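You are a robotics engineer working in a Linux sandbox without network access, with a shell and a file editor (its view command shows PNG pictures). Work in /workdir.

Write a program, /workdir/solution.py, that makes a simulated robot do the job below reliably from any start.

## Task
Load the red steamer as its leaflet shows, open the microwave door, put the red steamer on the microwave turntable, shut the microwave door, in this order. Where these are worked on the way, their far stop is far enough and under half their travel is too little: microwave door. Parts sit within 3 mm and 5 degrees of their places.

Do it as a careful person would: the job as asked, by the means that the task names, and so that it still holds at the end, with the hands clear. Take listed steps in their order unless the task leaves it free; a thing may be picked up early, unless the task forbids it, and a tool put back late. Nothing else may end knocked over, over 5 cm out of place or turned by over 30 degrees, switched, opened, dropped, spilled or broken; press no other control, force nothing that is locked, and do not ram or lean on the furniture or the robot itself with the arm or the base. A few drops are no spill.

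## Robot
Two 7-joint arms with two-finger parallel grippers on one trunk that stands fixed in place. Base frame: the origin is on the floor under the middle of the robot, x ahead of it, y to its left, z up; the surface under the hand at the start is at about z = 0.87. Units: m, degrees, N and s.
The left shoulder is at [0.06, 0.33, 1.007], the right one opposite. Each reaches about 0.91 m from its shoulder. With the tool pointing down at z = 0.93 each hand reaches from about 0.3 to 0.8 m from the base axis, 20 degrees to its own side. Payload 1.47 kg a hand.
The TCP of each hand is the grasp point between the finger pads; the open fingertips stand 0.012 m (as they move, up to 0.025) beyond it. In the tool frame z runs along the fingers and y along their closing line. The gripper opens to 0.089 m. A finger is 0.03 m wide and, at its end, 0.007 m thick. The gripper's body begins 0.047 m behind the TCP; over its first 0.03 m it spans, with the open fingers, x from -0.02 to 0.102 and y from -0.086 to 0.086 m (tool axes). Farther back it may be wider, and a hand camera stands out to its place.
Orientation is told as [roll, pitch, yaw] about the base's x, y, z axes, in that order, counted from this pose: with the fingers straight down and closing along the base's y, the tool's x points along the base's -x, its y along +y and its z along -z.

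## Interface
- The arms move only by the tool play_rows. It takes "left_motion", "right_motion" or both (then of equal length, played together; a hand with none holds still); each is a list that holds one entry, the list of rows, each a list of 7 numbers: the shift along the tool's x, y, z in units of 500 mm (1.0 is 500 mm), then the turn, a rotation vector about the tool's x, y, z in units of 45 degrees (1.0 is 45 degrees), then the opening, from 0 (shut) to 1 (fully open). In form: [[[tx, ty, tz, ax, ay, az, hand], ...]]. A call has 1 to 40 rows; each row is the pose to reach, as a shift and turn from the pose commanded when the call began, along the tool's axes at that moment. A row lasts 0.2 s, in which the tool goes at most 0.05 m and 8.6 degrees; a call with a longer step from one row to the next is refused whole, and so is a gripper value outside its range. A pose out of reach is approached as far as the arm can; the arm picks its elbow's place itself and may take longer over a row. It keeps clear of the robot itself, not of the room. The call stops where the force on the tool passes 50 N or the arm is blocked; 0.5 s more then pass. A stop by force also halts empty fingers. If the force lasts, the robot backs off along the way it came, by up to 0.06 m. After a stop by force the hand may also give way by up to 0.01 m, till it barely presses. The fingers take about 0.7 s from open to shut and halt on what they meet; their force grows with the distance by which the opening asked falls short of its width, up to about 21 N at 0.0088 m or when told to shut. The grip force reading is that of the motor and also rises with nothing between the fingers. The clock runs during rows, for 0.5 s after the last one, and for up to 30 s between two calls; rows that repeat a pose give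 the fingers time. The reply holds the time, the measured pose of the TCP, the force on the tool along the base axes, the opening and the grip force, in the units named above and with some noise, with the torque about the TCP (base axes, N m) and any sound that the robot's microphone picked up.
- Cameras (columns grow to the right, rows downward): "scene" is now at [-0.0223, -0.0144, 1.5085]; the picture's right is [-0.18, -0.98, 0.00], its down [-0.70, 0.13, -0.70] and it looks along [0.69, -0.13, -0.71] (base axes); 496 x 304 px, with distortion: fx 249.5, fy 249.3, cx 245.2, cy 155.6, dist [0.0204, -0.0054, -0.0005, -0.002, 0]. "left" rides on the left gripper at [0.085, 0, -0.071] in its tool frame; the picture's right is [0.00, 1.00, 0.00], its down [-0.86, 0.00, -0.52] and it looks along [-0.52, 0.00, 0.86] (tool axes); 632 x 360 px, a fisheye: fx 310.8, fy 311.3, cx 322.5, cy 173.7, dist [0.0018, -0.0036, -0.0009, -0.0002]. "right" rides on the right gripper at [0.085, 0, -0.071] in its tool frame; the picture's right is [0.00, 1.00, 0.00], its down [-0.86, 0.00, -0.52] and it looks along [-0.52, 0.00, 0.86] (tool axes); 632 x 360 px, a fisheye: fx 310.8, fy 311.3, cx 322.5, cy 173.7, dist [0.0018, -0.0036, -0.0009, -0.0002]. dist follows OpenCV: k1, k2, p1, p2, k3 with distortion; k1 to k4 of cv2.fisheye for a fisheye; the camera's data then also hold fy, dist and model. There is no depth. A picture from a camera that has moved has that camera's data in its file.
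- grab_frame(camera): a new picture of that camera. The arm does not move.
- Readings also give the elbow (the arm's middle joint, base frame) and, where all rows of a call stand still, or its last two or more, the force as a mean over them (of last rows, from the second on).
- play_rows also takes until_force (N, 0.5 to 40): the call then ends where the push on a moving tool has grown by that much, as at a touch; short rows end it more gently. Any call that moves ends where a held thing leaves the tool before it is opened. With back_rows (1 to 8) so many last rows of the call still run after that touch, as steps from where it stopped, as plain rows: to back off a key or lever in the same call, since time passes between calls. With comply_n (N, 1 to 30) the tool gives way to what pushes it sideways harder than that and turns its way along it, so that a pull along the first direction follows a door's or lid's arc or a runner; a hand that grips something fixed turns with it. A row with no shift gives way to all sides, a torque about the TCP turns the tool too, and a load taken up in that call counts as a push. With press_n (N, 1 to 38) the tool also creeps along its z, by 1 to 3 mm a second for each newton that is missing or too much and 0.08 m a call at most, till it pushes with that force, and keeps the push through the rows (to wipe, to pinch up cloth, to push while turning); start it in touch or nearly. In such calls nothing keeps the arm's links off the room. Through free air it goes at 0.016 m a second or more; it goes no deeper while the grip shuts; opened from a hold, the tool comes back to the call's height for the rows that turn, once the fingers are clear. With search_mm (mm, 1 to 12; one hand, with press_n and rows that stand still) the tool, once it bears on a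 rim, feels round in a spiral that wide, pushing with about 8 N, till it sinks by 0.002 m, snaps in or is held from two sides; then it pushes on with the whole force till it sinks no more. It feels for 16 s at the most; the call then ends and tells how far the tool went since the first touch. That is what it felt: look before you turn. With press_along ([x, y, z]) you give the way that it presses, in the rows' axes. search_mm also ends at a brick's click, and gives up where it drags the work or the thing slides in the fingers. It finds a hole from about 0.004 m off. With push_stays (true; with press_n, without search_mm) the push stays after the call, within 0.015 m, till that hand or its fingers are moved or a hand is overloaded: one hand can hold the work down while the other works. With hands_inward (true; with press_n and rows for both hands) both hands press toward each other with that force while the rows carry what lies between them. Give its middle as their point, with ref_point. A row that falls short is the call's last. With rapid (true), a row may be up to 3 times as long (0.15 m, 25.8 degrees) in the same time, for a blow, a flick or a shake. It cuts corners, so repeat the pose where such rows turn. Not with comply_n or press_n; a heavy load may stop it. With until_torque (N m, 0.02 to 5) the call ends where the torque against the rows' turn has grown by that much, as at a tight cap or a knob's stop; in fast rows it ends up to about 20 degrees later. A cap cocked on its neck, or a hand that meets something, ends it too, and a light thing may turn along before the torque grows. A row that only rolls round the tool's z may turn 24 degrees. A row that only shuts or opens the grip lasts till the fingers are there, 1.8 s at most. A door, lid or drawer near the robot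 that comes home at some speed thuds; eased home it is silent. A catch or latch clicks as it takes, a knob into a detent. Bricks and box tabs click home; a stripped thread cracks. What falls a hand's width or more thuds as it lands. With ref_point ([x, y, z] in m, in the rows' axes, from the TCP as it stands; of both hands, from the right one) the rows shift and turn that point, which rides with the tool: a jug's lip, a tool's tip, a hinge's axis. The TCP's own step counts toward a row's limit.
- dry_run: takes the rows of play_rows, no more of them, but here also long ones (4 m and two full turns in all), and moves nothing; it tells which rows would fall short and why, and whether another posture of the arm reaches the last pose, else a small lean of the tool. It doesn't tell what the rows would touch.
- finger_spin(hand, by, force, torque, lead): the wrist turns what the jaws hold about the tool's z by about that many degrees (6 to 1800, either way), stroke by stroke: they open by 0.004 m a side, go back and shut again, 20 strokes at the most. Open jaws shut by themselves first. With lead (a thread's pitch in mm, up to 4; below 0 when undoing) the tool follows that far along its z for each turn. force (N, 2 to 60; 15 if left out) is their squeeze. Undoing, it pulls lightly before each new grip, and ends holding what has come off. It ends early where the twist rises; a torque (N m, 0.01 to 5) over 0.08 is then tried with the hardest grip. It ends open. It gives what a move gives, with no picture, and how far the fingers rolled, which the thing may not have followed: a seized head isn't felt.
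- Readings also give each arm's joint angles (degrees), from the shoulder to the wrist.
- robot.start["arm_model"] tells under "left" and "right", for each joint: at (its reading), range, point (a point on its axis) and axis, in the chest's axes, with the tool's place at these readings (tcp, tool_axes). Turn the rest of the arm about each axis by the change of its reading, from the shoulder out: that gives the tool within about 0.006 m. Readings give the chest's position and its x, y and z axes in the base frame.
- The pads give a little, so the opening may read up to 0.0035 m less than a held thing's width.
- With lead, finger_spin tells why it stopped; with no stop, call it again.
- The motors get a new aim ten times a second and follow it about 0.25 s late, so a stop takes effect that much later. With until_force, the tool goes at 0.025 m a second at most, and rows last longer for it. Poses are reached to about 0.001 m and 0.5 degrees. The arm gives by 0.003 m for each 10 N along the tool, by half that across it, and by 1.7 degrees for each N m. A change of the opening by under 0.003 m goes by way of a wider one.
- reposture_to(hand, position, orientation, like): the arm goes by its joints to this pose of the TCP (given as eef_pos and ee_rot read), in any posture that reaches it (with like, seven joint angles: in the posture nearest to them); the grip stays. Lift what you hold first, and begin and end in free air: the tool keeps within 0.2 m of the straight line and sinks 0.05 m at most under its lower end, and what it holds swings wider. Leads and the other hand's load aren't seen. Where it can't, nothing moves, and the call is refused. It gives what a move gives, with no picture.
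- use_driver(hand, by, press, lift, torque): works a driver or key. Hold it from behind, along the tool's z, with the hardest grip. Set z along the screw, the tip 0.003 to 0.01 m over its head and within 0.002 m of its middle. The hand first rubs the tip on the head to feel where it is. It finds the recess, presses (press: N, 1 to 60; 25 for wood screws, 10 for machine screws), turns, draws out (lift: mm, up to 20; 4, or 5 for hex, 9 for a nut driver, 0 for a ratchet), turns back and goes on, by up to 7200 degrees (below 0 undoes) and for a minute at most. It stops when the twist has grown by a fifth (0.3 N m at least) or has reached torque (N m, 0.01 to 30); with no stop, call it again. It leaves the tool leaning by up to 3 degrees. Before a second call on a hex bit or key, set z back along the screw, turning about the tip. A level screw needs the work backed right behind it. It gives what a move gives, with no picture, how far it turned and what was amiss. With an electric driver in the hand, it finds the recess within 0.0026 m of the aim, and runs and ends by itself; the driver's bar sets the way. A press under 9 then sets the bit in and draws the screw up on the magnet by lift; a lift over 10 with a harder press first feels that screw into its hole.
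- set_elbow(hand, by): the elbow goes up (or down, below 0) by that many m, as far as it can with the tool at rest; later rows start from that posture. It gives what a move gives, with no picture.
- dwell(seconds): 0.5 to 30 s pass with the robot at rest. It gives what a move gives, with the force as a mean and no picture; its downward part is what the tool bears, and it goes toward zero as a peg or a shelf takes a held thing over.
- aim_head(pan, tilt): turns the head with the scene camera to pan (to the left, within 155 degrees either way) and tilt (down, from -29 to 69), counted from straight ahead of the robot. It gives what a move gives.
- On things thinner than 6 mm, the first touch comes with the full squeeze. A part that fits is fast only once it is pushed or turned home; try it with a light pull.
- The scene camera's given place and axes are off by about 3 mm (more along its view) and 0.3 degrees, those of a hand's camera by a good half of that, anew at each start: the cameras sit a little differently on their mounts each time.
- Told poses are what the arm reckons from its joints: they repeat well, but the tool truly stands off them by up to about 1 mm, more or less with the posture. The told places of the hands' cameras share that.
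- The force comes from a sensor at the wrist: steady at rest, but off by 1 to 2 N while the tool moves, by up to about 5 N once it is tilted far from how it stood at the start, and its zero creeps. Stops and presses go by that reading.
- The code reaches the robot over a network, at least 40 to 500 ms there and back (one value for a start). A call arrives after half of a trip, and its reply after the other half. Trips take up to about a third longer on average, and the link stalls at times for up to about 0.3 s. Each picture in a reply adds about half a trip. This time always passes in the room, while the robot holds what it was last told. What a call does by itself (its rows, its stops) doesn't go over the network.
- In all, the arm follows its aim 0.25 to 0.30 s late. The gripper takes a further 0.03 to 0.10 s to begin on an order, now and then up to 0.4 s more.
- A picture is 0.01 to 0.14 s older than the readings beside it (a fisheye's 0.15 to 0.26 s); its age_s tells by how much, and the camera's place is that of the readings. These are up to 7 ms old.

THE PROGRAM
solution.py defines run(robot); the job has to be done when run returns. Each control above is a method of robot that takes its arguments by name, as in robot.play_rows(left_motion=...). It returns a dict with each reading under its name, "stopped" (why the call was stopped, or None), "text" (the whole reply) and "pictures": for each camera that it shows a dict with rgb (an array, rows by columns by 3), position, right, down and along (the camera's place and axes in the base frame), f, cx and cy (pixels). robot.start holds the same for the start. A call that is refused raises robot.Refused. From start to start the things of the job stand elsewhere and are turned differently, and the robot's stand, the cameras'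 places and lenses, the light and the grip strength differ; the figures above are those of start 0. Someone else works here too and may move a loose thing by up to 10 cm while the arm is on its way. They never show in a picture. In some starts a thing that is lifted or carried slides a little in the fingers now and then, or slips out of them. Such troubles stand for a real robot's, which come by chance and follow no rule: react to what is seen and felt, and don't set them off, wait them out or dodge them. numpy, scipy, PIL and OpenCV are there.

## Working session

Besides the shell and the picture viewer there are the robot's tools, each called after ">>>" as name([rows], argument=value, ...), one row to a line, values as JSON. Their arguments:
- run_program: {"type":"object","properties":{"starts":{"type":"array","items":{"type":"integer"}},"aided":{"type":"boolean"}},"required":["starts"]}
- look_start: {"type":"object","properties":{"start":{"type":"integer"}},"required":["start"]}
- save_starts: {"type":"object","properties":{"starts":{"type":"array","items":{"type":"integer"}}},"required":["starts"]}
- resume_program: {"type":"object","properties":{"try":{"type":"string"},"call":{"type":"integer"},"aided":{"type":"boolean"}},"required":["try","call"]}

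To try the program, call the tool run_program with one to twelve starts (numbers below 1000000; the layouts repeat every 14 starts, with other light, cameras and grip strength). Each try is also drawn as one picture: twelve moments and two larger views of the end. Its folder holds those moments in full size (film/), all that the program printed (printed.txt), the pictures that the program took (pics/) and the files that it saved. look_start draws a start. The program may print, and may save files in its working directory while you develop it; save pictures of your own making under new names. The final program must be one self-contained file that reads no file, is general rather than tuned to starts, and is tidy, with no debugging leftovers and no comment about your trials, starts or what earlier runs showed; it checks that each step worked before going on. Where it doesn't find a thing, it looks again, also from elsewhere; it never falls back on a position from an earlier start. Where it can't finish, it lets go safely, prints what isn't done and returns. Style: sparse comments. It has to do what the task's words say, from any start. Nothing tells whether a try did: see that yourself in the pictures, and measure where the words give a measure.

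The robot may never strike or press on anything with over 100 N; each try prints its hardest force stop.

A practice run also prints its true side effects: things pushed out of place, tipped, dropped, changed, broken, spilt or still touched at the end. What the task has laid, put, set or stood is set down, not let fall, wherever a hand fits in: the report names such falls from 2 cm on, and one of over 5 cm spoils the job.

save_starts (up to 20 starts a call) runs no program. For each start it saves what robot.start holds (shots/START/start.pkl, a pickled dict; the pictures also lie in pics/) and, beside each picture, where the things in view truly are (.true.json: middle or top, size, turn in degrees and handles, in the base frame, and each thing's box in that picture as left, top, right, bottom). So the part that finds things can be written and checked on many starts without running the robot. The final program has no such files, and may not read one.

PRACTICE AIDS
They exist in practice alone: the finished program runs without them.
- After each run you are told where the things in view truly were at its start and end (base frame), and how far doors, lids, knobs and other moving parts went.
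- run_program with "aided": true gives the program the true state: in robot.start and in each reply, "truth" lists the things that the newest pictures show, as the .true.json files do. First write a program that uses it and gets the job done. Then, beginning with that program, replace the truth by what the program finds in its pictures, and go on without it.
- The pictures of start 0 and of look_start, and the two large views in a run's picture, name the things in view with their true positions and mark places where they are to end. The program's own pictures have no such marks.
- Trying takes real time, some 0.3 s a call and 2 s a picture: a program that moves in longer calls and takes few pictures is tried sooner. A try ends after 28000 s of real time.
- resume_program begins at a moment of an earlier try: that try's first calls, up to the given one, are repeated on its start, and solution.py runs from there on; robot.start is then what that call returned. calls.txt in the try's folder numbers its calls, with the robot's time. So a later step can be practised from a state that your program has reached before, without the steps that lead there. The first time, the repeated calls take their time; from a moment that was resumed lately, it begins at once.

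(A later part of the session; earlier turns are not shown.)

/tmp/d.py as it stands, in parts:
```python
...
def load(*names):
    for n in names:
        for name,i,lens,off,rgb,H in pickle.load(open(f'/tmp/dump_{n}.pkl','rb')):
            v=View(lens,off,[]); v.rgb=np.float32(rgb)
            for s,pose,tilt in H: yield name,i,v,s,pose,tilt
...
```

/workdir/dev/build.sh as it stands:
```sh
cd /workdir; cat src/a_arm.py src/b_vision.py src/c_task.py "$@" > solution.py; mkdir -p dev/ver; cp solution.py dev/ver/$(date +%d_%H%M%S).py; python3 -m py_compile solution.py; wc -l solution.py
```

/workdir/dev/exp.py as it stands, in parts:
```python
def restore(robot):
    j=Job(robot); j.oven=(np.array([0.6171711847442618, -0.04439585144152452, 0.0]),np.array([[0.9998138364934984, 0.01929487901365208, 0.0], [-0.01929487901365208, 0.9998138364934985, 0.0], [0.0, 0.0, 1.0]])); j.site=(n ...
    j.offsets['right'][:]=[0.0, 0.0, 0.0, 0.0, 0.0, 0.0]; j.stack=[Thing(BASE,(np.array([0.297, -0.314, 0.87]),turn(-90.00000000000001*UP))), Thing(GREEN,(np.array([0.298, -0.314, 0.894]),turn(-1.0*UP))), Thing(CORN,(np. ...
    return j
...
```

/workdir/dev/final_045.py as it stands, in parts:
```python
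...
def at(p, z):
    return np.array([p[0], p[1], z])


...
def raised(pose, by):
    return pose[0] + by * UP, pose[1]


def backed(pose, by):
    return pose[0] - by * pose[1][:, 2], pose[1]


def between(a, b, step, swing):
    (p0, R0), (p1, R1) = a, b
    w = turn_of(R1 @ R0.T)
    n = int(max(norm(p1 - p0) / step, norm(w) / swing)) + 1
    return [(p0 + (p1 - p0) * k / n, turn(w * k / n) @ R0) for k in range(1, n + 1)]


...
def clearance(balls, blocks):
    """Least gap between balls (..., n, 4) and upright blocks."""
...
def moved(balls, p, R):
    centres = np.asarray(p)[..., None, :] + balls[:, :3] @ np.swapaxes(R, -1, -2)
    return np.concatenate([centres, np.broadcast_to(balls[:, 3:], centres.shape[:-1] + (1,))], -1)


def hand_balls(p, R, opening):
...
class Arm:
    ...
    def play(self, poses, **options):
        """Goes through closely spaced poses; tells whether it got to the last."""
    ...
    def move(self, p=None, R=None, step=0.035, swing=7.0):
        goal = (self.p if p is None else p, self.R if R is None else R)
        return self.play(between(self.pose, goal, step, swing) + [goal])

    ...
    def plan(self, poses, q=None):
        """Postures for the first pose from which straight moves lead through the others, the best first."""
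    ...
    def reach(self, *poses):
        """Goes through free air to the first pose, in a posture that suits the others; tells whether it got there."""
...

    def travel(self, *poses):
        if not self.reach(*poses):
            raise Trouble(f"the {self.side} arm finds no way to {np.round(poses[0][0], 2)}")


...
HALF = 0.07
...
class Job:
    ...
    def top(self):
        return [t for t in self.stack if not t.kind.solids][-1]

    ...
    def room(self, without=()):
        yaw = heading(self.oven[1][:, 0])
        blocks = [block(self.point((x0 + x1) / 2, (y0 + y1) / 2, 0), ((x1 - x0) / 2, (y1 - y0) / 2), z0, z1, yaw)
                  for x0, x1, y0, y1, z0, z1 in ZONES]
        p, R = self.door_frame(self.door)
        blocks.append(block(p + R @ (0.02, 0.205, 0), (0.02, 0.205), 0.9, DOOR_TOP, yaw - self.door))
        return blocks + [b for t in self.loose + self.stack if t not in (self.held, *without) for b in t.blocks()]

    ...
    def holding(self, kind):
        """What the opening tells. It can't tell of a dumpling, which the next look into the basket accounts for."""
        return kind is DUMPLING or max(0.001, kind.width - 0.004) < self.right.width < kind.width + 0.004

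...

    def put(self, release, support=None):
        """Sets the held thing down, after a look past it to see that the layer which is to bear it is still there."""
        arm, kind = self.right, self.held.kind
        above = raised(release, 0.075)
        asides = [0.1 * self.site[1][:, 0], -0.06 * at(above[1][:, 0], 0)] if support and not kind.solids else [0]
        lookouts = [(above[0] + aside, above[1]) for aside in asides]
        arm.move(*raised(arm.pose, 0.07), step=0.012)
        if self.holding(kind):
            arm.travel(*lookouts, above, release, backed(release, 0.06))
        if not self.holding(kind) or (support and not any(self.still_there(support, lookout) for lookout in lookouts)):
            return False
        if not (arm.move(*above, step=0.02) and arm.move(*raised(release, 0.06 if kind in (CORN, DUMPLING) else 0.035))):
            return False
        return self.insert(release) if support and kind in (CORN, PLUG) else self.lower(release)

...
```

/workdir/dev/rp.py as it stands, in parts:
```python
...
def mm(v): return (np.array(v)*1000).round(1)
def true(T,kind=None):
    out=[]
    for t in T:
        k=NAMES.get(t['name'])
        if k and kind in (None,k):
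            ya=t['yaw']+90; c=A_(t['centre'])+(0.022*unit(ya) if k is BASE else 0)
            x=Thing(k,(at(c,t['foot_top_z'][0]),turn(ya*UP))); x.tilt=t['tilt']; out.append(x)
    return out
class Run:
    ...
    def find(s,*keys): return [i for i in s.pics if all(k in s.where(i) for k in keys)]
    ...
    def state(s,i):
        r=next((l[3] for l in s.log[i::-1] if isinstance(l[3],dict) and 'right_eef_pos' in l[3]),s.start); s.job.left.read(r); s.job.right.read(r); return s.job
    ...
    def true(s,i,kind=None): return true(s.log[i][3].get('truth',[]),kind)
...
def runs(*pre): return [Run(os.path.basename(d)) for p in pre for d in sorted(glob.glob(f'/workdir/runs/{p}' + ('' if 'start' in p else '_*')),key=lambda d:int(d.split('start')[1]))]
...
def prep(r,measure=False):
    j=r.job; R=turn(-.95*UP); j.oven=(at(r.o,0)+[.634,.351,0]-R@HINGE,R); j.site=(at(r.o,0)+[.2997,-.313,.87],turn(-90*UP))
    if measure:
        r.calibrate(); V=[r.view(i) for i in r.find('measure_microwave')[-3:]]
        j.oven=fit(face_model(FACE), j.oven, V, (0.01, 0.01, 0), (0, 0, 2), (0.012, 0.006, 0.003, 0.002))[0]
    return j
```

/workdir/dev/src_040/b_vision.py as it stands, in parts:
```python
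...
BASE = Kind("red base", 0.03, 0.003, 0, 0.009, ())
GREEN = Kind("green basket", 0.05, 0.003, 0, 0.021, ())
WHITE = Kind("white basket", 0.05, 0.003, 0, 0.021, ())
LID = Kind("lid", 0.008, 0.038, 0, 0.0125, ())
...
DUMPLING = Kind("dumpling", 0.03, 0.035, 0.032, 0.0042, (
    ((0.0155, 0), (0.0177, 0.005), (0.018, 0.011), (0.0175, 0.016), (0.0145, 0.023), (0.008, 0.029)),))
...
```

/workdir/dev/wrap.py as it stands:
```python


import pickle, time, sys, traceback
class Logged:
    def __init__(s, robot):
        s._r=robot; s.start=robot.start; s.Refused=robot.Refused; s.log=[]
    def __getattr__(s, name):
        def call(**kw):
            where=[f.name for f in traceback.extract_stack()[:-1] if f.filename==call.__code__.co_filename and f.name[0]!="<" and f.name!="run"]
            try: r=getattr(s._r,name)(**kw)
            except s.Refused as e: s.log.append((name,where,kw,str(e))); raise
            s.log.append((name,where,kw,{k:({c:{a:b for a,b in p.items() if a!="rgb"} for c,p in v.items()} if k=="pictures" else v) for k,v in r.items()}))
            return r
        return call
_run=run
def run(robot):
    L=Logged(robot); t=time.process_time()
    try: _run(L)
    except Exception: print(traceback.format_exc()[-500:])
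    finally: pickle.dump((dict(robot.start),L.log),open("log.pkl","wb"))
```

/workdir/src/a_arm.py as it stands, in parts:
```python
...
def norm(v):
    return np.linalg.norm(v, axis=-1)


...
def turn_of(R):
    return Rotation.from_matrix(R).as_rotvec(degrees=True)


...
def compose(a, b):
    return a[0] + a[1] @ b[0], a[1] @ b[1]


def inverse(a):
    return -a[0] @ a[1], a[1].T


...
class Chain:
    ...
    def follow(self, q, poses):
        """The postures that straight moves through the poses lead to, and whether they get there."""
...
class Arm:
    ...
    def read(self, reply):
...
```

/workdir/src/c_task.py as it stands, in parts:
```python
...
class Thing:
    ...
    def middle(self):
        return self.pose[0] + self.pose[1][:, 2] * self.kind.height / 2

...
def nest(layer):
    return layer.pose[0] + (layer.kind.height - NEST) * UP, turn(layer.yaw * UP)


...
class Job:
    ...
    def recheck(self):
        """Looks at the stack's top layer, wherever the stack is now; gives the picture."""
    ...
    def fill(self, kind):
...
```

View /tmp/m1.png

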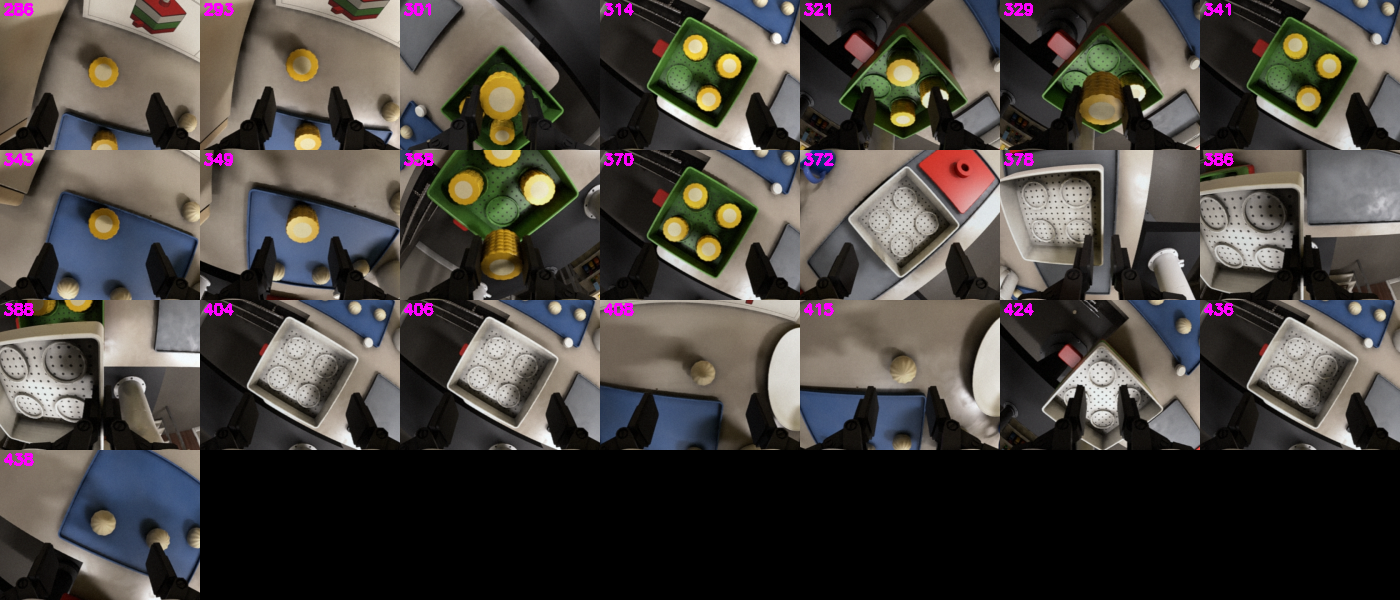

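```bash
cd /workdir && export OMP_NUM_THREADS=1 && python3 - <<'EOF'
import glob
calls=[l.split() for l in open('runs/047_start203/calls.txt')]
grabs=[c for c in calls if c[3]=='grab_frame']
pics=sorted(int(f.split('/')[-1][:3]) for f in glob.glob('runs/047_start203/pics/*.png') if not f.split('/')[-1].startswith('000'))
m=dict(zip(pics,grabs)); print(len(pics),len(grabs),m[408],m[415],m[424])
for c in calls[int(m[408][0])-1:int(m[424][0])+2]: print(*c)
EOF
python3 - <<'EOF'
exec(open('/workdir/dev/rp.py').read())
r=Run('044_start171')
for i in range(266,282):
    n,w,kw,rep=r.log[i]
    if isinstance(rep,str): print(i,n,rep); continue
    print(i,n,w[-3:],rep.get('time_s'),rep.get('right_eef_pos'),rep.get('right_ee_rot'),rep.get('right_width'),rep.get('right_gripper_force'),rep.get('right_force'),rep.get('stopped'),rep.get('text','').partition('heard')[2][:40].split('\n')[0])
    if n=='grab_frame': print('    ',[np.round(t.middle,3).tolist() for t in r.true(i) if t.kind is DUMPLING])
EOF
```

```text
116 116 ['362', '587.5', 's', 'grab_frame'] ['368', '595.5', 's', 'grab_frame'] ['377', '608.9', 's', 'grab_frame']
362 587.5 s grab_frame
363 590.8 s play_rows
364 591.8 s play_rows
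365 593.3 s reposture_to
366 594.4 s play_rows
367 595.4 s play_rows
368 595.5 s grab_frame
369 599.4 s play_rows
370 600.4 s play_rows
371 601.4 s play_rows
372 602.6 s play_rows
373 603.7 s play_rows
374 605.7 s play_rows
375 607.8 s reposture_to
376 608.8 s reposture_to
377 608.9 s grab_frame
378 610.0 s play_rows
379 611.0 s play_rows
266 play_rows ['pick', 'grip', 'play'] 475.1 [0.6642, -0.1753, 0.9675] [0.1, 31.0, -165.5] 0.0487 0.0 [0.0, -0.1, -0.3] None 
267 play_rows ['pick', 'grip', 'play'] 476.3 [0.6642, -0.1753, 0.9675] [0.1, 31.0, -165.5] 0.0487 0.1 [0.1, -0.2, -0.4] None 
268 reposture_to ['travel', 'reach', 'swing_to'] 478.4 [0.6963, -0.1674, 0.9614] [0.0, 0.1, -165.0] 0.0487 0.0 [0.2, -0.7, -0.6] None 
269 play_rows ['settle', 'move', 'play'] 479.5 [0.6963, -0.1674, 0.9599] [0.0, 0.1, -165.0] 0.0487 0.1 [0.1, -0.9, -0.4] None 
270 play_rows ['settle', 'move', 'play'] 480.7 [0.6963, -0.1684, 0.9612] [0.0, 0.1, -165.0] 0.0487 0.1 [0.3, -0.6, -0.2] None 
271 grab_frame ['transfer', 'pick', 'view'] None None None None None None None 
     [[0.551, -0.123, 0.889], [0.726, -0.266, 0.885], [0.701, -0.167, 0.885], [0.601, -0.297, 0.889]]
272 play_rows ['pick', 'touch', 'play'] 485.0 [0.6964, -0.1678, 0.8989] [0.0, 0.0, -165.0] 0.0487 0.1 [0.0, -0.8, -0.1] None 
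273 play_rows ['settle', 'move', 'play'] 486.2 [0.6966, -0.1667, 0.899] [0.0, 0.1, -165.0] 0.0487 0.0 [0.1, -0.9, -0.5] None 
274 play_rows ['settle', 'move', 'play'] 487.4 [0.6963, -0.1677, 0.8992] [-0.2, -0.4, -165.0] 0.0487 0.1 [0.3, -0.5, -0.5] None 
275 play_rows ['pick', 'grip', 'play'] 488.8 [0.6964, -0.1677, 0.8993] [-0.2, -0.4, -165.0] 0.0329 1.6 [0.3, -0.6, -0.2] None 
276 play_rows ['pick', 'grip', 'play'] 490.0 [0.6964, -0.1677, 0.8993] [-0.2, -0.4, -165.0] 0.0329 1.3 [0.2, -0.5, 0.0] None 
277 play_rows ['put', 'move', 'play'] 492.2 [0.6958, -0.1677, 0.969] [-0.2, -0.4, -165.0] 0.0329 1.7 [0.2, -0.9, -0.5] None 
278 reposture_to ['travel', 'reach', 'swing_to'] 494.9 [0.5189, -0.1479, 1.0722] [3.7, 24.6, -149.3] 0.0319 0.0 [0.2, -0.3, -0.7] stopped (right hand): the held thing left the tool; the commanded pose is now the measured one : thud
279 reposture_to ['travel', 'reach', 'swing_to'] 496.6 [0.3224, -0.1842, 1.0513] [0.2, 0.1, -135.3] 0.0319 0.0 [0.4, -0.7, -0.4] None 
280 grab_frame ['put', 'still_there', 'view'] None None None None None None None 
     [[0.551, -0.123, 0.889], [0.726, -0.266, 0.885], [0.589, -0.107, 0.881], [0.601, -0.297, 0.889]]
281 play_rows ['put', 'move', 'play'] 498.2 [0.3224, -0.1854, 1.0519] [0.1, 0.0, -135.3] 0.0319 0.0 [0.0, -0.6, -0.4] None 
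```

```bash
cd /workdir && export OMP_NUM_THREADS=1 && cat dev/slide.py | head -30; cat > /tmp/loss.py <<'EOF'
import glob,pickle,numpy as np,collections
N=collections.Counter()
for f in sorted(glob.glob('runs/*/log.pkl')):
    name=f.split('/')[1]
    if int(name[:3])<21: continue
    try: st,log=pickle.load(open(f,'rb'))
    except Exception: continue
    if len(log)<150: continue
    w0=None
    for i,(n,w,kw,rep) in enumerate(log):
        if isinstance(rep,str) or 'right_width' not in rep: continue
        prev=next((l for l in log[:i][::-1] if not isinstance(l[3],str) and 'right_width' in l[3]),None)
        if 'put' in w and prev and 'pick' in prev[1]:
            w0=prev[3]['right_width']; f0=prev[3]['right_gripper_force']; t0=prev[3]['time_s']; p0=np.array(prev[3]['right_eef_pos'])
            kind='dump' if f0<6 and .03<w0<.036 else 'wall' if w0<.01 else 'plug' if w0<.028 else 'lid' if 'add_layer' in w else 'corn'
            N[kind]+=1; lost=False
        if 'put' in w and w0 and not lost:
            thud='thud' in rep.get('text','').partition('heard')[2][:30]
            gone=(rep['right_gripper_force']<0.25 and rep['right_width']<w0-0.0005) if kind=='dump' else rep['right_width']<w0-0.0025
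            if thud or gone:
                lost=True
                print(name,i,kind,n,w[-3:],'dt',round(rep['time_s']-t0,1),'d',np.round(np.array(rep['right_eef_pos'])-p0,3),'w',w0,rep['right_width'],'f',f0,'THUD'*thud,(rep.get('stopped') or '')[22:50])
print(N)
EOF
python3 /tmp/loss.py
```

```text
exec(open('/workdir/dev/rp.py').read())
for r in runs(*sys.argv[1:]):
    out=[]
    for i in r.find('put'):
        g=max(k for k in range(i) if r.log[k][1][-3:-1]==['pick','grip']); n=max(k for k in r.find('pick') if k<g)
        G=r.state(g).right.pose; P=r.state(i).right.pose
        t0=min(r.true(n),key=lambda t:abs(norm((t.middle-G[0])[:2])-(0 if t.kind.solids or t.kind is LID else .068))+abs(t.middle[2]-G[0][2]))
        T=r.true(i,t0.kind)
        if not T: out.append(f'{i}:{t0.kind.name[:3]} unseen'); continue
        t1=min(T,key=lambda t:norm(t.middle-P[0]))
        d=(t1.middle-P[0])@P[1]-(t0.middle-G[0])@G[1]
        if abs(d[[0,2]]).max()>.0016 or t1.tilt>1: out.append(f'{i}:{t0.kind.name[:3]} {mm(d).tolist()} tilt{t1.tilt}')
    print(r.name,len(r.find('put')),*out)
021_start12 219 wall play_rows ['put', 'move', 'play'] dt 2.4 d [0.001 0.    0.07 ] w 0.0029 0.0 f 25.1  t hand): the held thing left
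021_start3 71 wall play_rows ['put', 'move', 'play'] dt 2.0 d [-0.001 -0.001  0.07 ] w 0.003 0.0 f 25.0  
025_start13 352 dump reposture_to ['put', 'travel', 'swing_to'] dt 4.6 d [-0.232  0.029  0.138] w 0.0325 0.032 f 1.2 THUD the held thing left the tool
025_start3 364 lid play_rows ['put', 'move', 'play'] dt 2.0 d [-0.   -0.    0.07] w 0.0381 0.0 f 27.8  
026_start101 234 wall play_rows ['put', 'move', 'play'] dt 2.1 d [0.    0.    0.071] w 0.0028 0.0 f 24.9  
026_start104 468 lid play_rows ['put', 'move', 'play'] dt 2.7 d [ 0.001 -0.     0.071] w 0.038 0.0 f 28.0  t hand): the held thing left
030_start124 97 plug play_rows ['settle', 'move', 'play'] dt 29.4 d [0.    0.    0.035] w 0.0256 0.0019 f 26.5  
034_start133 430 lid play_rows ['put', 'move', 'play'] dt 3.1 d [-0.   -0.    0.07] w 0.0381 0.0 f 27.5  t hand): the held thing left
044_start171 195 corn play_rows ['put', 'move', 'play'] dt 2.2 d [-0.    0.    0.07] w 0.0397 0.0329 f 13.8  
044_start171 278 dump reposture_to ['travel', 'reach', 'swing_to'] dt 4.9 d [-0.178  0.02   0.173] w 0.0329 0.0319 f 1.3 THUD the held thing left the tool
044_start175 270 wall play_rows ['put', 'move', 'play'] dt 2.5 d [-0.001 -0.001  0.068] w 0.0028 0.0 f 23.7  t hand): the held thing left
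044_start175 292 wall play_rows ['put', 'move', 'play'] dt 2.2 d [-0.    0.    0.07] w 0.0028 0.0 f 23.2  
044_start177 147 corn play_rows ['put', 'move', 'play'] dt 2.5 d [-0.    0.    0.07] w 0.0396 0.0345 f 13.6  t hand): the held thing left
Counter({'corn': 360, 'dump': 350, 'wall': 269, 'lid': 121, 'plug': 82})
```

```bash
cd /workdir && export OMP_NUM_THREADS=1 && cat > /tmp/dh.py <<'EOF'
exec(open('/workdir/dev/rp.py').read())
import pickle
rows=[]
for r in runs('034','039','040','044'):
    others=0; mine=[]
    for i in r.find('put'):
        try:
            g=max(k for k in range(i) if r.log[k][1][-3:-1]==['pick','grip']); n=max(k for k in r.find('pick') if k<g)
        except ValueError: continue
        G=r.state(g).right.pose; P=r.state(i).right.pose
        t0=min(r.true(n),key=lambda t:abs(norm((t.middle-G[0])[:2])-(0 if t.kind.solids or t.kind is LID else .068))+abs(t.middle[2]-G[0][2]))
        T=r.true(i,t0.kind)
        if not T: continue
        t1=min(T,key=lambda t:norm(t.middle-P[0]))
        d=(t1.middle-P[0])@P[1]-(t0.middle-G[0])@G[1]
        if t0.kind is DUMPLING:
            L=[l for l in r.log[g:i] if not isinstance(l[3],str) and 'right_width' in l[3]]
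            mine.append((r.name,i,mm(d).tolist(),[l[3]['right_gripper_force'] for l in L],[l[3]['right_width'] for l in L],round(np.degrees(np.arccos(-G[1][2,2]))),mm((t0.middle-G[0])@G[1]).tolist()))
        elif abs(d[2])>.0025: others+=1
    rows+=[(*m,others) for m in mine]
pickle.dump(rows,open('/tmp/dh.pkl','wb'))
F=np.array([np.mean(x[3][:2]) for x in rows]); print(len(rows),'force pct',np.percentile(F,[0,5,25,50,75,95,100]).round(1))
for x in rows:
    if max(abs(x[2][0]),abs(x[2][2]))>1.8: print(*x)
EOF
python3 /tmp/dh.py
```

```text
194 force pct [0.  1.  1.2 1.4 1.6 1.9 2.4]
034_start128 352 [0.4, -0.1, 2.3] [1.5, 3.3, 1.3, 2.4] [0.032, 0.0323, 0.032, 0.032] 0 [-5.4, -1.1, 14.5] 1
034_start135 292 [0.2, -0.8, 2.5] [1.7, 1.2, 1.2] [0.0328, 0.0328, 0.0328] 0 [-4.9, 0.6, 13.9] 1
034_start136 339 [85.8, 231.5, 149.0] [0.1, 0.0, 0.0] [0.0317, 0.0317, 0.0317] 0 [40.3, -44.4, 14.6] 0
034_start136 396 [93.3, 2.0, 74.1] [1.4, 0.1, 0.1, 0.1] [0.0324, 0.0319, 0.0319, 0.0319] 0 [-4.0, -2.3, 15.1] 0
034_start136 450 [-47.5, -43.7, 73.7] [1.5, 1.1, 0.0, 0.0] [0.0324, 0.0324, 0.0319, 0.0319] 0 [3.7, -2.2, 15.2] 0
039_start141 319 [1.9, -0.8, 0.1] [1.6, 1.5, 1.7] [0.0328, 0.0328, 0.0328] 0 [-5.2, 0.9, 13.8] 0
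039_start150 407 [-0.4, -1.2, 2.0] [1.7, 1.2, 0.9] [0.0323, 0.0323, 0.0323] 0 [4.9, 1.1, 12.8] 3
040_start140 669 [2.0, 0.6, 0.2] [2.8, 1.2, 1.6] [0.0332, 0.0328, 0.0328] 0 [-5.1, -0.7, 14.8] 1
040_start152 351 [2.1, 0.7, -0.3] [0.9, 1.9, 1.7] [0.0328, 0.0328, 0.0328] 0 [1.4, 0.2, 14.9] 0
040_start164 255 [1.1, 1.2, 2.8] [1.8, 0.9, 1.7] [0.0324, 0.0321, 0.0324] 0 [-4.3, -1.3, 14.1] 0
044_start171 280 [200.5, 116.2, 148.8] [1.3, 1.7, 0.0, 0.0] [0.0329, 0.0329, 0.0319, 0.0319] 0 [4.7, 0.6, 14.3] 3
044_start171 338 [1.2, -1.3, 2.2] [0.7, 1.5, 0.9] [0.0325, 0.0325, 0.0325] 0 [4.7, 0.9, 15.0] 3
044_start179 373 [2.4, 0.1, -0.6] [0.9, 2.0, 1.3] [0.0329, 0.0329, 0.0329] 0 [-6.5, 0.1, 15.9] 1
```

```bash
cd /workdir && export OMP_NUM_THREADS=1 && cp -r src dev/src_047 && cat dev/ed.py && grep -n "^def \|^class \|    def " dev/rp.py && sed -n '/^def prep/,/^def /p' dev/rp.py && sed -n '/    def state/,/    def /p' dev/rp.py && python3 - <<'EOF'
exec(open('/workdir/dev/ed.py').read())
with F(A) as f:
    f.rep('''    def travel(self, *poses):
''','''    def glide(self, way, onward):
        """Goes steadily along straight legs if they are clear and this posture suits them; tells whether it did."""
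        poses = [pose for leg in zip((self.pose, *way), (*way, way[-1])) for pose in between(*leg, 0.016, 6)]
        p, R = map(np.array, zip(*poses))
        balls = np.concatenate([hand_balls(p, R, self.width), moved(self.load, p, R)], 1)
        return clearance(balls, self.room()).min() > 0.004 and self.plan([self.pose, *way, *onward], self.q[None]) and self.play(poses)

    def travel(self, *poses):
''')
with F(C) as f:
    f.rep('''    def put(self, release, support=None):
''','''    def low_ways(self, goal):
        """Ways to a pose that keep low and over the counter, so that what slips out stays within reach."""
        arm, beside = self.right, self.top.middle + self.site[1] @ (0.03, 0.125, 0)
        if (norm((arm.p - self.top.middle)[:2]) < HALF) == (norm((goal[0] - self.top.middle)[:2]) < HALF):
            return [[goal], [(goal[0], arm.R), goal]]
        return [[(at(beside, arm.p[2]), R), (at(beside, goal[0][2]), goal[1]), goal] for R in (goal[1], arm.R)]

    def put(self, release, support=None):
''')
    f.rep('''        arm.move(*raised(arm.pose, 0.07), step=0.012)
        if self.holding(kind):
            arm.travel(*lookouts, above, release, backed(release, 0.06))
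''','''        onward = above, release, backed(release, 0.06)
        arm.move(*raised(arm.pose, 0.07), step=0.012)
        there = kind is DUMPLING and self.stack and any(arm.glide(way, onward) for way in self.low_ways(above))
        if self.holding(kind) and not there:
            arm.travel(*lookouts, *onward)
''')
EOF
sh dev/build.sh
```

```text
class F:
    def __init__(s,f): s.f='/workdir/'+f; s.s=open(s.f).read()
    def rep(s,a,b):
        assert a in s.s,a
        s.s=s.s.replace(a,b); return s
    def cut(s,a,b,new):
        i=s.s.index(a); j=s.s.index(b,i) if b else len(s.s); s.s=s.s[:i]+new+s.s[j:]; return s
    def __enter__(s): return s
    def __exit__(s,t,*a):
        if t is None: open(s.f,'w').write(s.s)
A,B,C='src/a_arm.py','src/b_vision.py','src/c_task.py'
7:def mm(v): return (np.array(v)*1000).round(1)
8:def true(T,kind=None):
16:class Run:
18:    def __init__(s,name):
26:    def where(s,i): return '/'.join(s.log[i][1])
27:    def find(s,*keys): return [i for i in s.pics if all(k in s.where(i) for k in keys)]
28:    def picture(s,i):
30:    def state(s,i):
32:    def view(s,i): return s.state(i).view(s.log[i][2]['camera'],s.picture(i))
33:    def true(s,i,kind=None): return true(s.log[i][3].get('truth',[]),kind)
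34:    def calibrate(s):
37:    def __getattr__(s,name):
38:        def call(**kw):
44:def draw(v,model,pose,size=70,sc=2):
49:def runs(*pre): return [Run(os.path.basename(d)) for p in pre for d in sorted(glob.glob(f'/workdir/runs/{p}' + ('' if 'start' in p else '_*')),key=lambda d:int(d.split('start')[1]))]
50:def err(r,i,t):
54:def trace(r,a,b,kind=None):
60:def prep(r,measure=False):
def prep(r,measure=False):
    j=r.job; R=turn(-.95*UP); j.oven=(at(r.o,0)+[.634,.351,0]-R@HINGE,R); j.site=(at(r.o,0)+[.2997,-.313,.87],turn(-90*UP))
    if measure:
        r.calibrate(); V=[r.view(i) for i in r.find('measure_microwave')[-3:]]
        j.oven=fit(face_model(FACE), j.oven, V, (0.01, 0.01, 0), (0, 0, 2), (0.012, 0.006, 0.003, 0.002))[0]
    return j
    def state(s,i):
        r=next((l[3] for l in s.log[i::-1] if isinstance(l[3],dict) and 'right_eef_pos' in l[3]),s.start); s.job.left.read(r); s.job.right.read(r); return s.job
    def view(s,i): return s.state(i).view(s.log[i][2]['camera'],s.picture(i))
1519 solution.py
```

```bash
cd /workdir && export OMP_NUM_THREADS=1 && cat > dev/gl.py <<'EOF'
exec(open('/workdir/dev/rp.py').read())
tot=ok=0
for r in runs('040','044'):
    j=prep(r); out=[]
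    for i in r.find('put'):
        g=max(k for k in range(i) if r.log[k][1][-3:-1]==['pick','grip']); n=max(k for k in r.find('pick') if k<g)
        if not (.03<r.log[g][3]['right_width']<.036 and r.log[g][3]['right_gripper_force']<6): continue
        G=r.state(g).right.pose; P=r.state(i).right.pose
        T=r.true(n); t0=min(T,key=lambda t:norm(t.middle-G[0]))
        j.stack=[Thing(BASE,j.site)]
        for k in (GREEN,WHITE): j.stack.append(Thing(k,nest(j.stack[-1])))
        j.loose=[t for t in T if t is not t0 and norm((t.middle-j.site[0])[:2])>.08]
        a=r.state(g+1).right; a.load=moved(t0.balls(),*compose(inverse(G),t0.pose)); played=[]
        a.play=lambda poses:played.append(len(poses)) or True
        rel=raised(P,-.075); onward=(P,rel,backed(rel,.06))
        res=[bool(a.glide(w,onward)) for w in j.low_ways(P)]
        tot+=1; ok+=any(res)
        s=f"{''.join('ny'[x] for x in res)}"
        if not any(res):
            w=j.low_ways(P)[0]; tr,good=a.chain.follow(a.q[None],[a.pose,*w,*onward])
            s+=f"(turn {turn_of(P[1]@a.R.T)[2]:.0f} ok{good[0]} q7 {a.q[6]:.0f}->{tr[-1,0,6]:.0f} q4 {tr[:,0,3].min():.0f} plan{len(a.plan([a.pose,*w,*onward],a.q[None]))})"
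        else:
            w=j.low_ways(P)[res.index(True)]; tr,good=a.chain.follow(a.q[None],[a.pose,*w,*onward]); s+=f"[{tr[-1,0,6]:.0f},{tr[-1,0,2]:.0f}]"
        out.append(s)
    print(r.name,*out)
print(ok,tot,a.chain.low,a.chain.high)
EOF
python3 dev/gl.py
```

```text
040_start140 yy[42,1] yy[-49,1] yy[-38,4] yy[53,5] yy[58,1] yy[57,2]
040_start152 yy[43,-2] yy[-47,-3] yy[-41,6] yy[50,6]
040_start153 yy[-29,7] yy[-28,19] yy[-38,3] yy[71,11]
040_start154 yy[42,0] yy[-50,1] yy[-38,4] yy[52,5]
040_start155 yy[-44,-4] yy[43,-1] yy[-40,6] yy[53,4]
040_start156 yy[42,1] yy[-48,1] yy[-35,1] yy[55,3]
040_start158 yy[42,0] yy[-49,1] yy[-36,2] yy[53,5]
040_start161 yy[-18,3] yy[-15,9] yy[67,5] yy[-21,16]
040_start163 yy[23,-1] yy[-65,-9] yy[32,-2] nn(turn 14 okTrue q7 -20->-91 q4 66 plan0)
040_start164 yy[-36,2] yy[55,-2] yy[-29,5] yy[61,8]
040_start165 yy[45,-2] yy[-44,-3] yy[-40,8] yy[53,6]
040_start166 yy[40,4] yy[-46,-1] yy[-36,3] yy[51,8]
044_start167 yy[-19,6] yy[-28,6] yy[60,4] yy[-26,12]
044_start168 yy[-37,5] yy[45,-2] yy[-49,1] yy[52,7]
044_start169 yy[-37,3] yy[44,-2] yy[-50,1] yy[53,5]
044_start170 yy[-38,5] yy[-50,2] yy[45,-2] yy[54,4]
044_start171 yy[-21,8] yy[-23,12] yy[63,1] yy[-21,-1] yy[69,13]
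044_start172 yy[-50,2] yy[-36,2] yy[45,-2] yy[-136,13]
044_start173 yy[-20,7] yy[-28,5] yy[62,2] yy[73,8]
044_start175 yy[-13,4] yy[-20,7] yy[77,12] yy[-32,8]
044_start177 yy[23,-3] yy[30,0] yy[-55,-2] nn(turn -76 okTrue q7 -20->5 q4 66 plan0)
044_start178 yy[-30,7] yy[-36,1] yy[54,-3] yy[60,9]
044_start179 yy[-38,5] yy[41,2] yy[-43,-5] yy[49,8]
044_start180 yy[-50,1] yy[-38,4] yy[44,-2] yy[51,6]
97 99 [-175. -116. -175.   -3. -175.  -58. -175.] [175. 118. 175. 181. 175. 178. 175.]
```

```bash
cd /workdir && export OMP_NUM_THREADS=1 && sed -e "s/runs('040','044')/runs('040_start163','044_start177')/" -e 's/^            s+=f"(turn.*$/            print(tr[:,0].round()[::3],a.gaps(tr[:,0],False).round(3),a.p)/' dev/gl.py > /tmp/gl2.py && python3 /tmp/gl2.py | cut -c1-200; cat > /tmp/body.py <<'EOF'
def run(robot):
    j=restore(robot); j.stack=[t for t in j.stack if t.kind is not DUMPLING]
    j.recheck(); j.fill(DUMPLING); print("ok")
EOF
python3 - <<'EOF'
exec(open('/workdir/dev/rp.py').read())
r=Run('044_start175'); print([i for i in r.find('fill','recheck')])
r=Run('044_start171'); print([i for i in r.find('fill','recheck')], sum(isinstance(l[3],str) for l in r.log[:270]))
EOF
```

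```text
[[-24.  43.  39.  66. -22.  68. -20.]
 [-48.  21.  49. 101. -10.  56. -32.]
 [-68.  -6.  54. 122.  18.  55. -63.]
 [-66. -27.  38. 137.  31.  64. -89.]
 [-67. -29.  34. 126.  28.  78. -86.]
 [-59. -53.  24. 140.  31.  89. -89.]
 [-58. -54.  29. 152.  36.  79. -91.]] [ 0.036  0.051  0.072  0.09   0.108  0.125  0.141  0.127  0.1    0.08   0.075  0.074  0.074  0.038  0.005 -0.025 -0.025 -0.031 -0.035 -0.032 -0.028] [ 0.7511 -0.
040_start163 yy[23,-1] yy[-65,-9] yy[32,-2] nn
[[-24.  43.  38.  66. -22.  68. -20.]
 [-40.  16.  40. 103. -11.  53.  -1.]
 [-47.  -8.  38. 127.   4.  48.  10.]
 [-49. -30.  32. 143.  12.  53.  20.]
 [-48. -38.  25. 136.  12.  68.  16.]
 [-46. -57.  14. 147.  10.  77.   8.]
 [-45. -65.  11. 157.   9.  76.   5.]
 [-45. -67.  10. 154.   9.  81.   5.]] [ 0.037  0.044  0.062  0.071  0.085  0.106  0.133  0.113  0.083  0.056  0.05   0.048  0.025  0.005 -0.011 -0.025 -0.035 -0.035 -0.038 -0.039 -0.04  -0.04 ] [ 0.7
044_start177 yy[23,-3] yy[30,0] yy[-55,-2] nn
6 8 [-175. -116. -175.   -3. -175.  -58. -175.] [175. 118. 175. 181. 175. 178. 175.]
[103, 132, 198, 228, 256, 332, 361, 390, 419, 447]
[100, 126, 153, 180, 201, 231, 263, 292, 321, 349, 379, 407, 435] 0
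```

```bash
cd /workdir && sh dev/build.sh dev/wrap.py
```

```text
1539 solution.py
```

>>> run_program(starts=[203,171,191,196], aided=true)

```text
start 203: the program ran to its end; ended at 1103 s after 622 calls; force stops 0; side effects: none; picture: runs/048_start203/film.png
truly, at the start (base frame, m): red steamer middle [0.355, -0.241, 0.885], turned -91.0 degrees; green steamer basket middle [0.363, -0.424, 0.899], turned -89.0 degrees; corn piece middle [0.732, -0.201, 0.886], turned 77.0 degrees; corn piece middle [0.681, -0.125, 0.89], turned -165.0 degrees; corn piece middle [0.792, -0.087, 0.886], turned -46.0 degrees; corn piece middle [0.742, -0.33, 0.886], turned -175.0 degrees; white steamer basket middle [0.367, -0.594, 0.899], turned -89.0 degrees; dumpling middle [0.56, -0.103, 0.889], turned 66.0 degrees; dumpling middle [0.751, -0.269, 0.885], turned 106.0 degrees; dumpling middle [0.571, -0.192, 0.889], turned 50.0 degrees; dumpling middle [0.605, -0.267, 0.889], turned -90.0 degrees; red steamer lid middle [0.371, -0.764, 0.888], turned -89.0 degrees; white vent plug middle [0.5, -0.266, 0.883], turned 63.0 degrees; microwave door middle [0.688, 0.304, 1.039], turned to 0.0 degrees (shut 0.0, open 100.0); reheat key middle [0.664, 0.033, 1.094], slid to -0.0 (shut 0.0, open 0.001); power level key middle [0.665, 0.07, 1.096], slid to -0.0 (shut 0.0, open 0.001)
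truly, at the end (base frame, m): red steamer middle [0.824, 0.299, 0.963], turned -67.0 degrees; green steamer basket middle [0.843, 0.307, 0.997], turned 23.0 degrees; white steamer basket middle [0.842, 0.308, 1.041], turned 113.0 degrees; red steamer lid middle [0.842, 0.308, 1.074], turned 113.0 degrees; white vent plug middle [0.842, 0.308, 1.089], turned -161.0 degrees; microwave door middle [0.688, 0.304, 1.039], turned to 0.0 degrees (shut 0.0, open 100.0); microwave turntable top [0.842, 0.307, 0.948], turned -90.0 degrees; long steamer tray middle [0.367, -0.594, 0.876], turned -89.0 degrees; mug middle [0.595, -0.53, 0.917], turned 160.0 degrees; cereal bowl middle [0.615, -0.7, 0.904], turned -90.0 degrees; mug middle [0.58, -0.39, 0.917], turned -125.0 degrees
truly, parts that move: microwave door turns from 0 (shut) to 100 (open) degrees: 0 at the start, 0 to 99.6 on the way, 0 at the end; reheat key slides from 0 (shut) to 1 (open) mm: -0 at the start, -0 to -0 on the way, -0 at the end; power level key slides from 0 (shut) to 1 (open) mm: -0 at the start, -0 to -0 on the way, -0 at the end; hot drink key slides from 0 (shut) to 1 (open) mm: -0 at the start, -0 to -0 on the way, -0 at the end; three key slides from 0 (shut) to 1 (open) mm: -0 at the start, -0 to -0 on the way, -0 at the end; one key slides from 0 (shut) to 1 (open) mm: -0 at the start, -0 to -0 on the way, -0 at the end; four key slides from 0 (shut) to 1 (open) mm: -0 at the start, -0 to -0 on the way, -0 at the end; nine key slides from 0 (shut) to 1 (open) mm: -0 at the start, -0 to -0 on the way, -0 at the end
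Done.

start 171: the program ran to its end; ended at 994 s after 498 calls; force stops 0; side effects: none; picture: runs/048_start171/film.png
truly, at the start (base frame, m): red steamer middle [0.298, -0.242, 0.885], turned -90.0 degrees; green steamer basket middle [0.314, -0.483, 0.899], turned -90.0 degrees; corn piece middle [0.611, -0.127, 0.89], turned -94.0 degrees; corn piece middle [0.607, -0.187, 0.89], turned -94.0 degrees; corn piece middle [0.543, -0.209, 0.89], turned -110.0 degrees; corn piece middle [0.702, -0.366, 0.886], turned -165.0 degrees; white steamer basket middle [0.315, -0.653, 0.899], turned -90.0 degrees; dumpling middle [0.551, -0.123, 0.889], turned -94.0 degrees; dumpling middle [0.726, -0.266, 0.885], turned -170.0 degrees; dumpling middle [0.701, -0.167, 0.885], turned 106.0 degrees; dumpling middle [0.601, -0.297, 0.889], turned -41.0 degrees; red steamer lid middle [0.316, -0.823, 0.888], turned -90.0 degrees; white vent plug middle [0.476, -0.112, 0.887], turned 168.0 degrees; microwave door middle [0.638, 0.254, 1.039], turned to 0.0 degrees (shut 0.0, open 100.0); reheat key middle [0.614, -0.017, 1.094], slid to -0.0 (shut 0.0, open 0.001); power level key middle [0.615, 0.02, 1.096], slid to -0.0 (shut 0.0, open 0.001)
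truly, at the end (base frame, m): red steamer middle [0.769, 0.247, 0.963], turned -67.0 degrees; green steamer basket middle [0.79, 0.255, 0.997], turned 23.0 degrees; white steamer basket middle [0.791, 0.255, 1.041], turned 113.0 degrees; red steamer lid middle [0.791, 0.255, 1.074], turned 113.0 degrees; white vent plug middle [0.791, 0.255, 1.089], turned -79.0 degrees; microwave door middle [0.638, 0.254, 1.039], turned to 0.0 degrees (shut 0.0, open 100.0); microwave turntable top [0.792, 0.257, 0.948], turned -90.0 degrees; long steamer tray middle [0.315, -0.653, 0.876], turned -90.0 degrees; mug middle [0.545, -0.58, 0.917], turned 160.0 degrees; mug middle [0.53, -0.44, 0.917], turned -125.0 degrees; cereal bowl middle [0.565, -0.75, 0.904], turned -90.0 degrees
truly, parts that move: microwave door turns from 0 (shut) to 100 (open) degrees: 0 at the start, 0 to 99.3 on the way, 0 at the end; reheat key slides from 0 (shut) to 1 (open) mm: -0 at the start, -0 to -0 on the way, -0 at the end; power level key slides from 0 (shut) to 1 (open) mm: -0 at the start, -0 to -0 on the way, -0 at the end; hot drink key slides from 0 (shut) to 1 (open) mm: -0 at the start, -0 to -0 on the way, -0 at the end; one key slides from 0 (shut) to 1 (open) mm: -0 at the start, -0 to -0 on the way, -0 at the end; four key slides from 0 (shut) to 1 (open) mm: -0 at the start, -0 to -0 on the way, -0 at the end; nine key slides from 0 (shut) to 1 (open) mm: -0 at the start, -0 to -0 on the way, -0 at the end; eight key slides from 0 (shut) to 1 (open) mm: -0 at the start, -0 to -0 on the way, -0 at the end
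Done.

start 191: the program ran to its end; ended at 967 s after 527 calls; force stops 0; side effects: none; picture: runs/048_start191/film.png
truly, at the start (base frame, m): red steamer middle [0.343, -0.473, 0.885], turned -93.0 degrees; green steamer basket middle [0.318, -0.698, 0.899], turned -90.0 degrees; corn piece middle [0.717, -0.415, 0.886], turned 164.0 degrees; corn piece middle [0.615, -0.447, 0.89], turned 141.0 degrees; corn piece middle [0.745, -0.545, 0.886], turned 56.0 degrees; corn piece middle [0.615, -0.517, 0.89], turned -90.0 degrees; white steamer basket middle [0.317, -0.868, 0.899], turned -90.0 degrees; dumpling middle [0.751, -0.318, 0.885], turned 41.0 degrees; dumpling middle [0.555, -0.395, 0.889], turned -90.0 degrees; dumpling middle [0.555, -0.456, 0.889], turned -90.0 degrees; dumpling middle [0.555, -0.517, 0.889], turned -90.0 degrees; red steamer lid middle [0.316, -1.038, 0.888], turned -90.0 degrees; white vent plug middle [0.546, -0.332, 0.887], turned -169.0 degrees; microwave door middle [0.638, 0.054, 1.039], turned to 0.0 degrees (shut 0.0, open 100.0); microwave turntable top [0.792, 0.057, 0.948], turned -90.0 degrees; reheat key middle [0.614, -0.217, 1.094], slid to -0.0 (shut 0.0, open 0.001)
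truly, at the end (base frame, m): red steamer middle [0.77, 0.048, 0.963], turned -66.0 degrees; green steamer basket middle [0.79, 0.057, 0.997], turned 114.0 degrees; corn piece middle [0.807, 0.101, 0.998], turned -128.0 degrees; corn piece middle [0.746, 0.073, 0.998], turned -44.0 degrees; corn piece middle [0.773, 0.012, 0.998], turned -41.0 degrees; corn piece middle [0.834, 0.039, 0.998], turned -98.0 degrees; white steamer basket middle [0.791, 0.056, 1.041], turned 114.0 degrees; dumpling middle [0.748, 0.072, 1.041], turned 69.0 degrees; dumpling middle [0.809, 0.099, 1.041], turned 10.0 degrees; dumpling middle [0.775, 0.012, 1.041], turned -66.0 degrees; white vent plug middle [0.791, 0.056, 1.089], turned -70.0 degrees; microwave door middle [0.638, 0.054, 1.039], turned to 0.0 degrees (shut 0.0, open 100.0); microwave turntable top [0.792, 0.057, 0.948], turned -90.0 degrees; mug middle [0.53, -0.64, 0.917], turned -125.0 degrees; mug middle [0.545, -0.78, 0.917], turned 160.0 degrees; long steamer tray middle [0.317, -0.868, 0.876], turned -90.0 degrees
truly, parts that move: microwave door turns from 0 (shut) to 100 (open) degrees: 0 at the start, 0 to 99.6 on the way, 0 at the end; reheat key slides from 0 (shut) to 1 (open) mm: -0 at the start, -0 to -0 on the way, -0 at the end; hot drink key slides from 0 (shut) to 1 (open) mm: -0 at the start, -0 to -0 on the way, -0 at the end; one key slides from 0 (shut) to 1 (open) mm: -0 at the start, -0 to -0 on the way, -0 at the end; four key slides from 0 (shut) to 1 (open) mm: -0 at the start, -0 to -0 on the way, -0 at the end; power level key slides from 0 (shut) to 1 (open) mm: -0 at the start, -0 to -0 on the way, -0 at the end; seven key slides from 0 (shut) to 1 (open) mm: -0 at the start, -0 to -0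 on the way, -0 at the end; ready meal key slides from 0 (shut) to 1 (open) mm: -0 at the start, -0 to -0 on the way, -0 at the end
Done.

start 196: the program ran to its end; ended at 1014 s after 569 calls; force stops 0; side effects: none; picture: runs/048_start196/film.png
truly, at the start (base frame, m): red steamer middle [0.321, -0.358, 0.885], turned 101.0 degrees; green steamer basket middle [0.296, -0.562, 0.899], turned -87.0 degrees; corn piece middle [0.527, -0.173, 0.886], turned 15.0 degrees; corn piece middle [0.74, -0.422, 0.886], turned 59.0 degrees; corn piece middle [0.615, -0.356, 0.89], turned -90.0 degrees; corn piece middle [0.593, -0.422, 0.89], turned 123.0 degrees; white steamer basket middle [0.313, -0.725, 0.899], turned -180.0 degrees; dumpling middle [0.623, -0.231, 0.889], turned 147.0 degrees; dumpling middle [0.514, -0.25, 0.889], turned -25.0 degrees; dumpling middle [0.555, -0.356, 0.889], turned -90.0 degrees; dumpling middle [0.527, -0.414, 0.889], turned -109.0 degrees; red steamer lid middle [0.314, -0.902, 0.888], turned -87.0 degrees; white vent plug middle [0.501, -0.311, 0.887], turned 140.0 degrees; microwave door middle [0.638, 0.154, 1.039], turned to 0.0 degrees (shut 0.0, open 100.0); one key middle [0.615, -0.066, 1.076], slid to -0.0 (shut 0.0, open 0.001); power level key middle [0.615, -0.08, 1.096], slid to -0.0 (shut 0.0, open 0.001)
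truly, at the end (base frame, m): red steamer middle [0.774, 0.149, 0.963], turned -66.0 degrees; green steamer basket middle [0.794, 0.157, 0.997], turned 114.0 degrees; corn piece middle [0.751, 0.173, 0.998], turned -169.0 degrees; corn piece middle [0.811, 0.201, 0.998], turned 144.0 degrees; corn piece middle [0.778, 0.113, 0.998], turned -20.0 degrees; corn piece middle [0.837, 0.14, 0.998], turned -107.0 degrees; white steamer basket middle [0.794, 0.157, 1.041], turned 24.0 degrees; dumpling middle [0.778, 0.113, 1.041], turned 30.0 degrees; dumpling middle [0.751, 0.174, 1.041], turned 69.0 degrees; dumpling middle [0.837, 0.14, 1.041], turned 5.0 degrees; white vent plug middle [0.794, 0.156, 1.089], turned -105.0 degrees; microwave door middle [0.638, 0.154, 1.039], turned to 0.0 degrees (shut 0.0, open 100.0); long steamer tray middle [0.305, -0.732, 0.876], turned -87.0 degrees; mug middle [0.53, -0.54, 0.917], turned -125.0 degrees; mug middle [0.545, -0.68, 0.917], turned 160.0 degrees
truly, parts that move: microwave door turns from 0 (shut) to 100 (open) degrees: 0 at the start, 0 to 99 on the way, 0 at the end; one key slides from 0 (shut) to 1 (open) mm: -0 at the start, -0 to -0 on the way, -0 at the end; power level key slides from 0 (shut) to 1 (open) mm: -0 at the start, -0 to -0 on the way, -0 at the end; reheat key slides from 0 (shut) to 1 (open) mm: -0 at the start, -0 to -0 on the way, -0 at the end; hot drink key slides from 0 (shut) to 1 (open) mm: -0 at the start, -0 to -0 on the way, -0 at the end; four key slides from 0 (shut) to 1 (open) mm: -0 at the start, -0 to -0 on the way, -0 at the end; eight key slides from 0 (shut) to 1 (open) mm: -0 at the start, -0 to -0 on the way, -0 at the end; seven key slides from 0 (shut) to 1 (open) mm: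 -0 at the start, -0 to -0 on the way, -0 at the end
Done.
```

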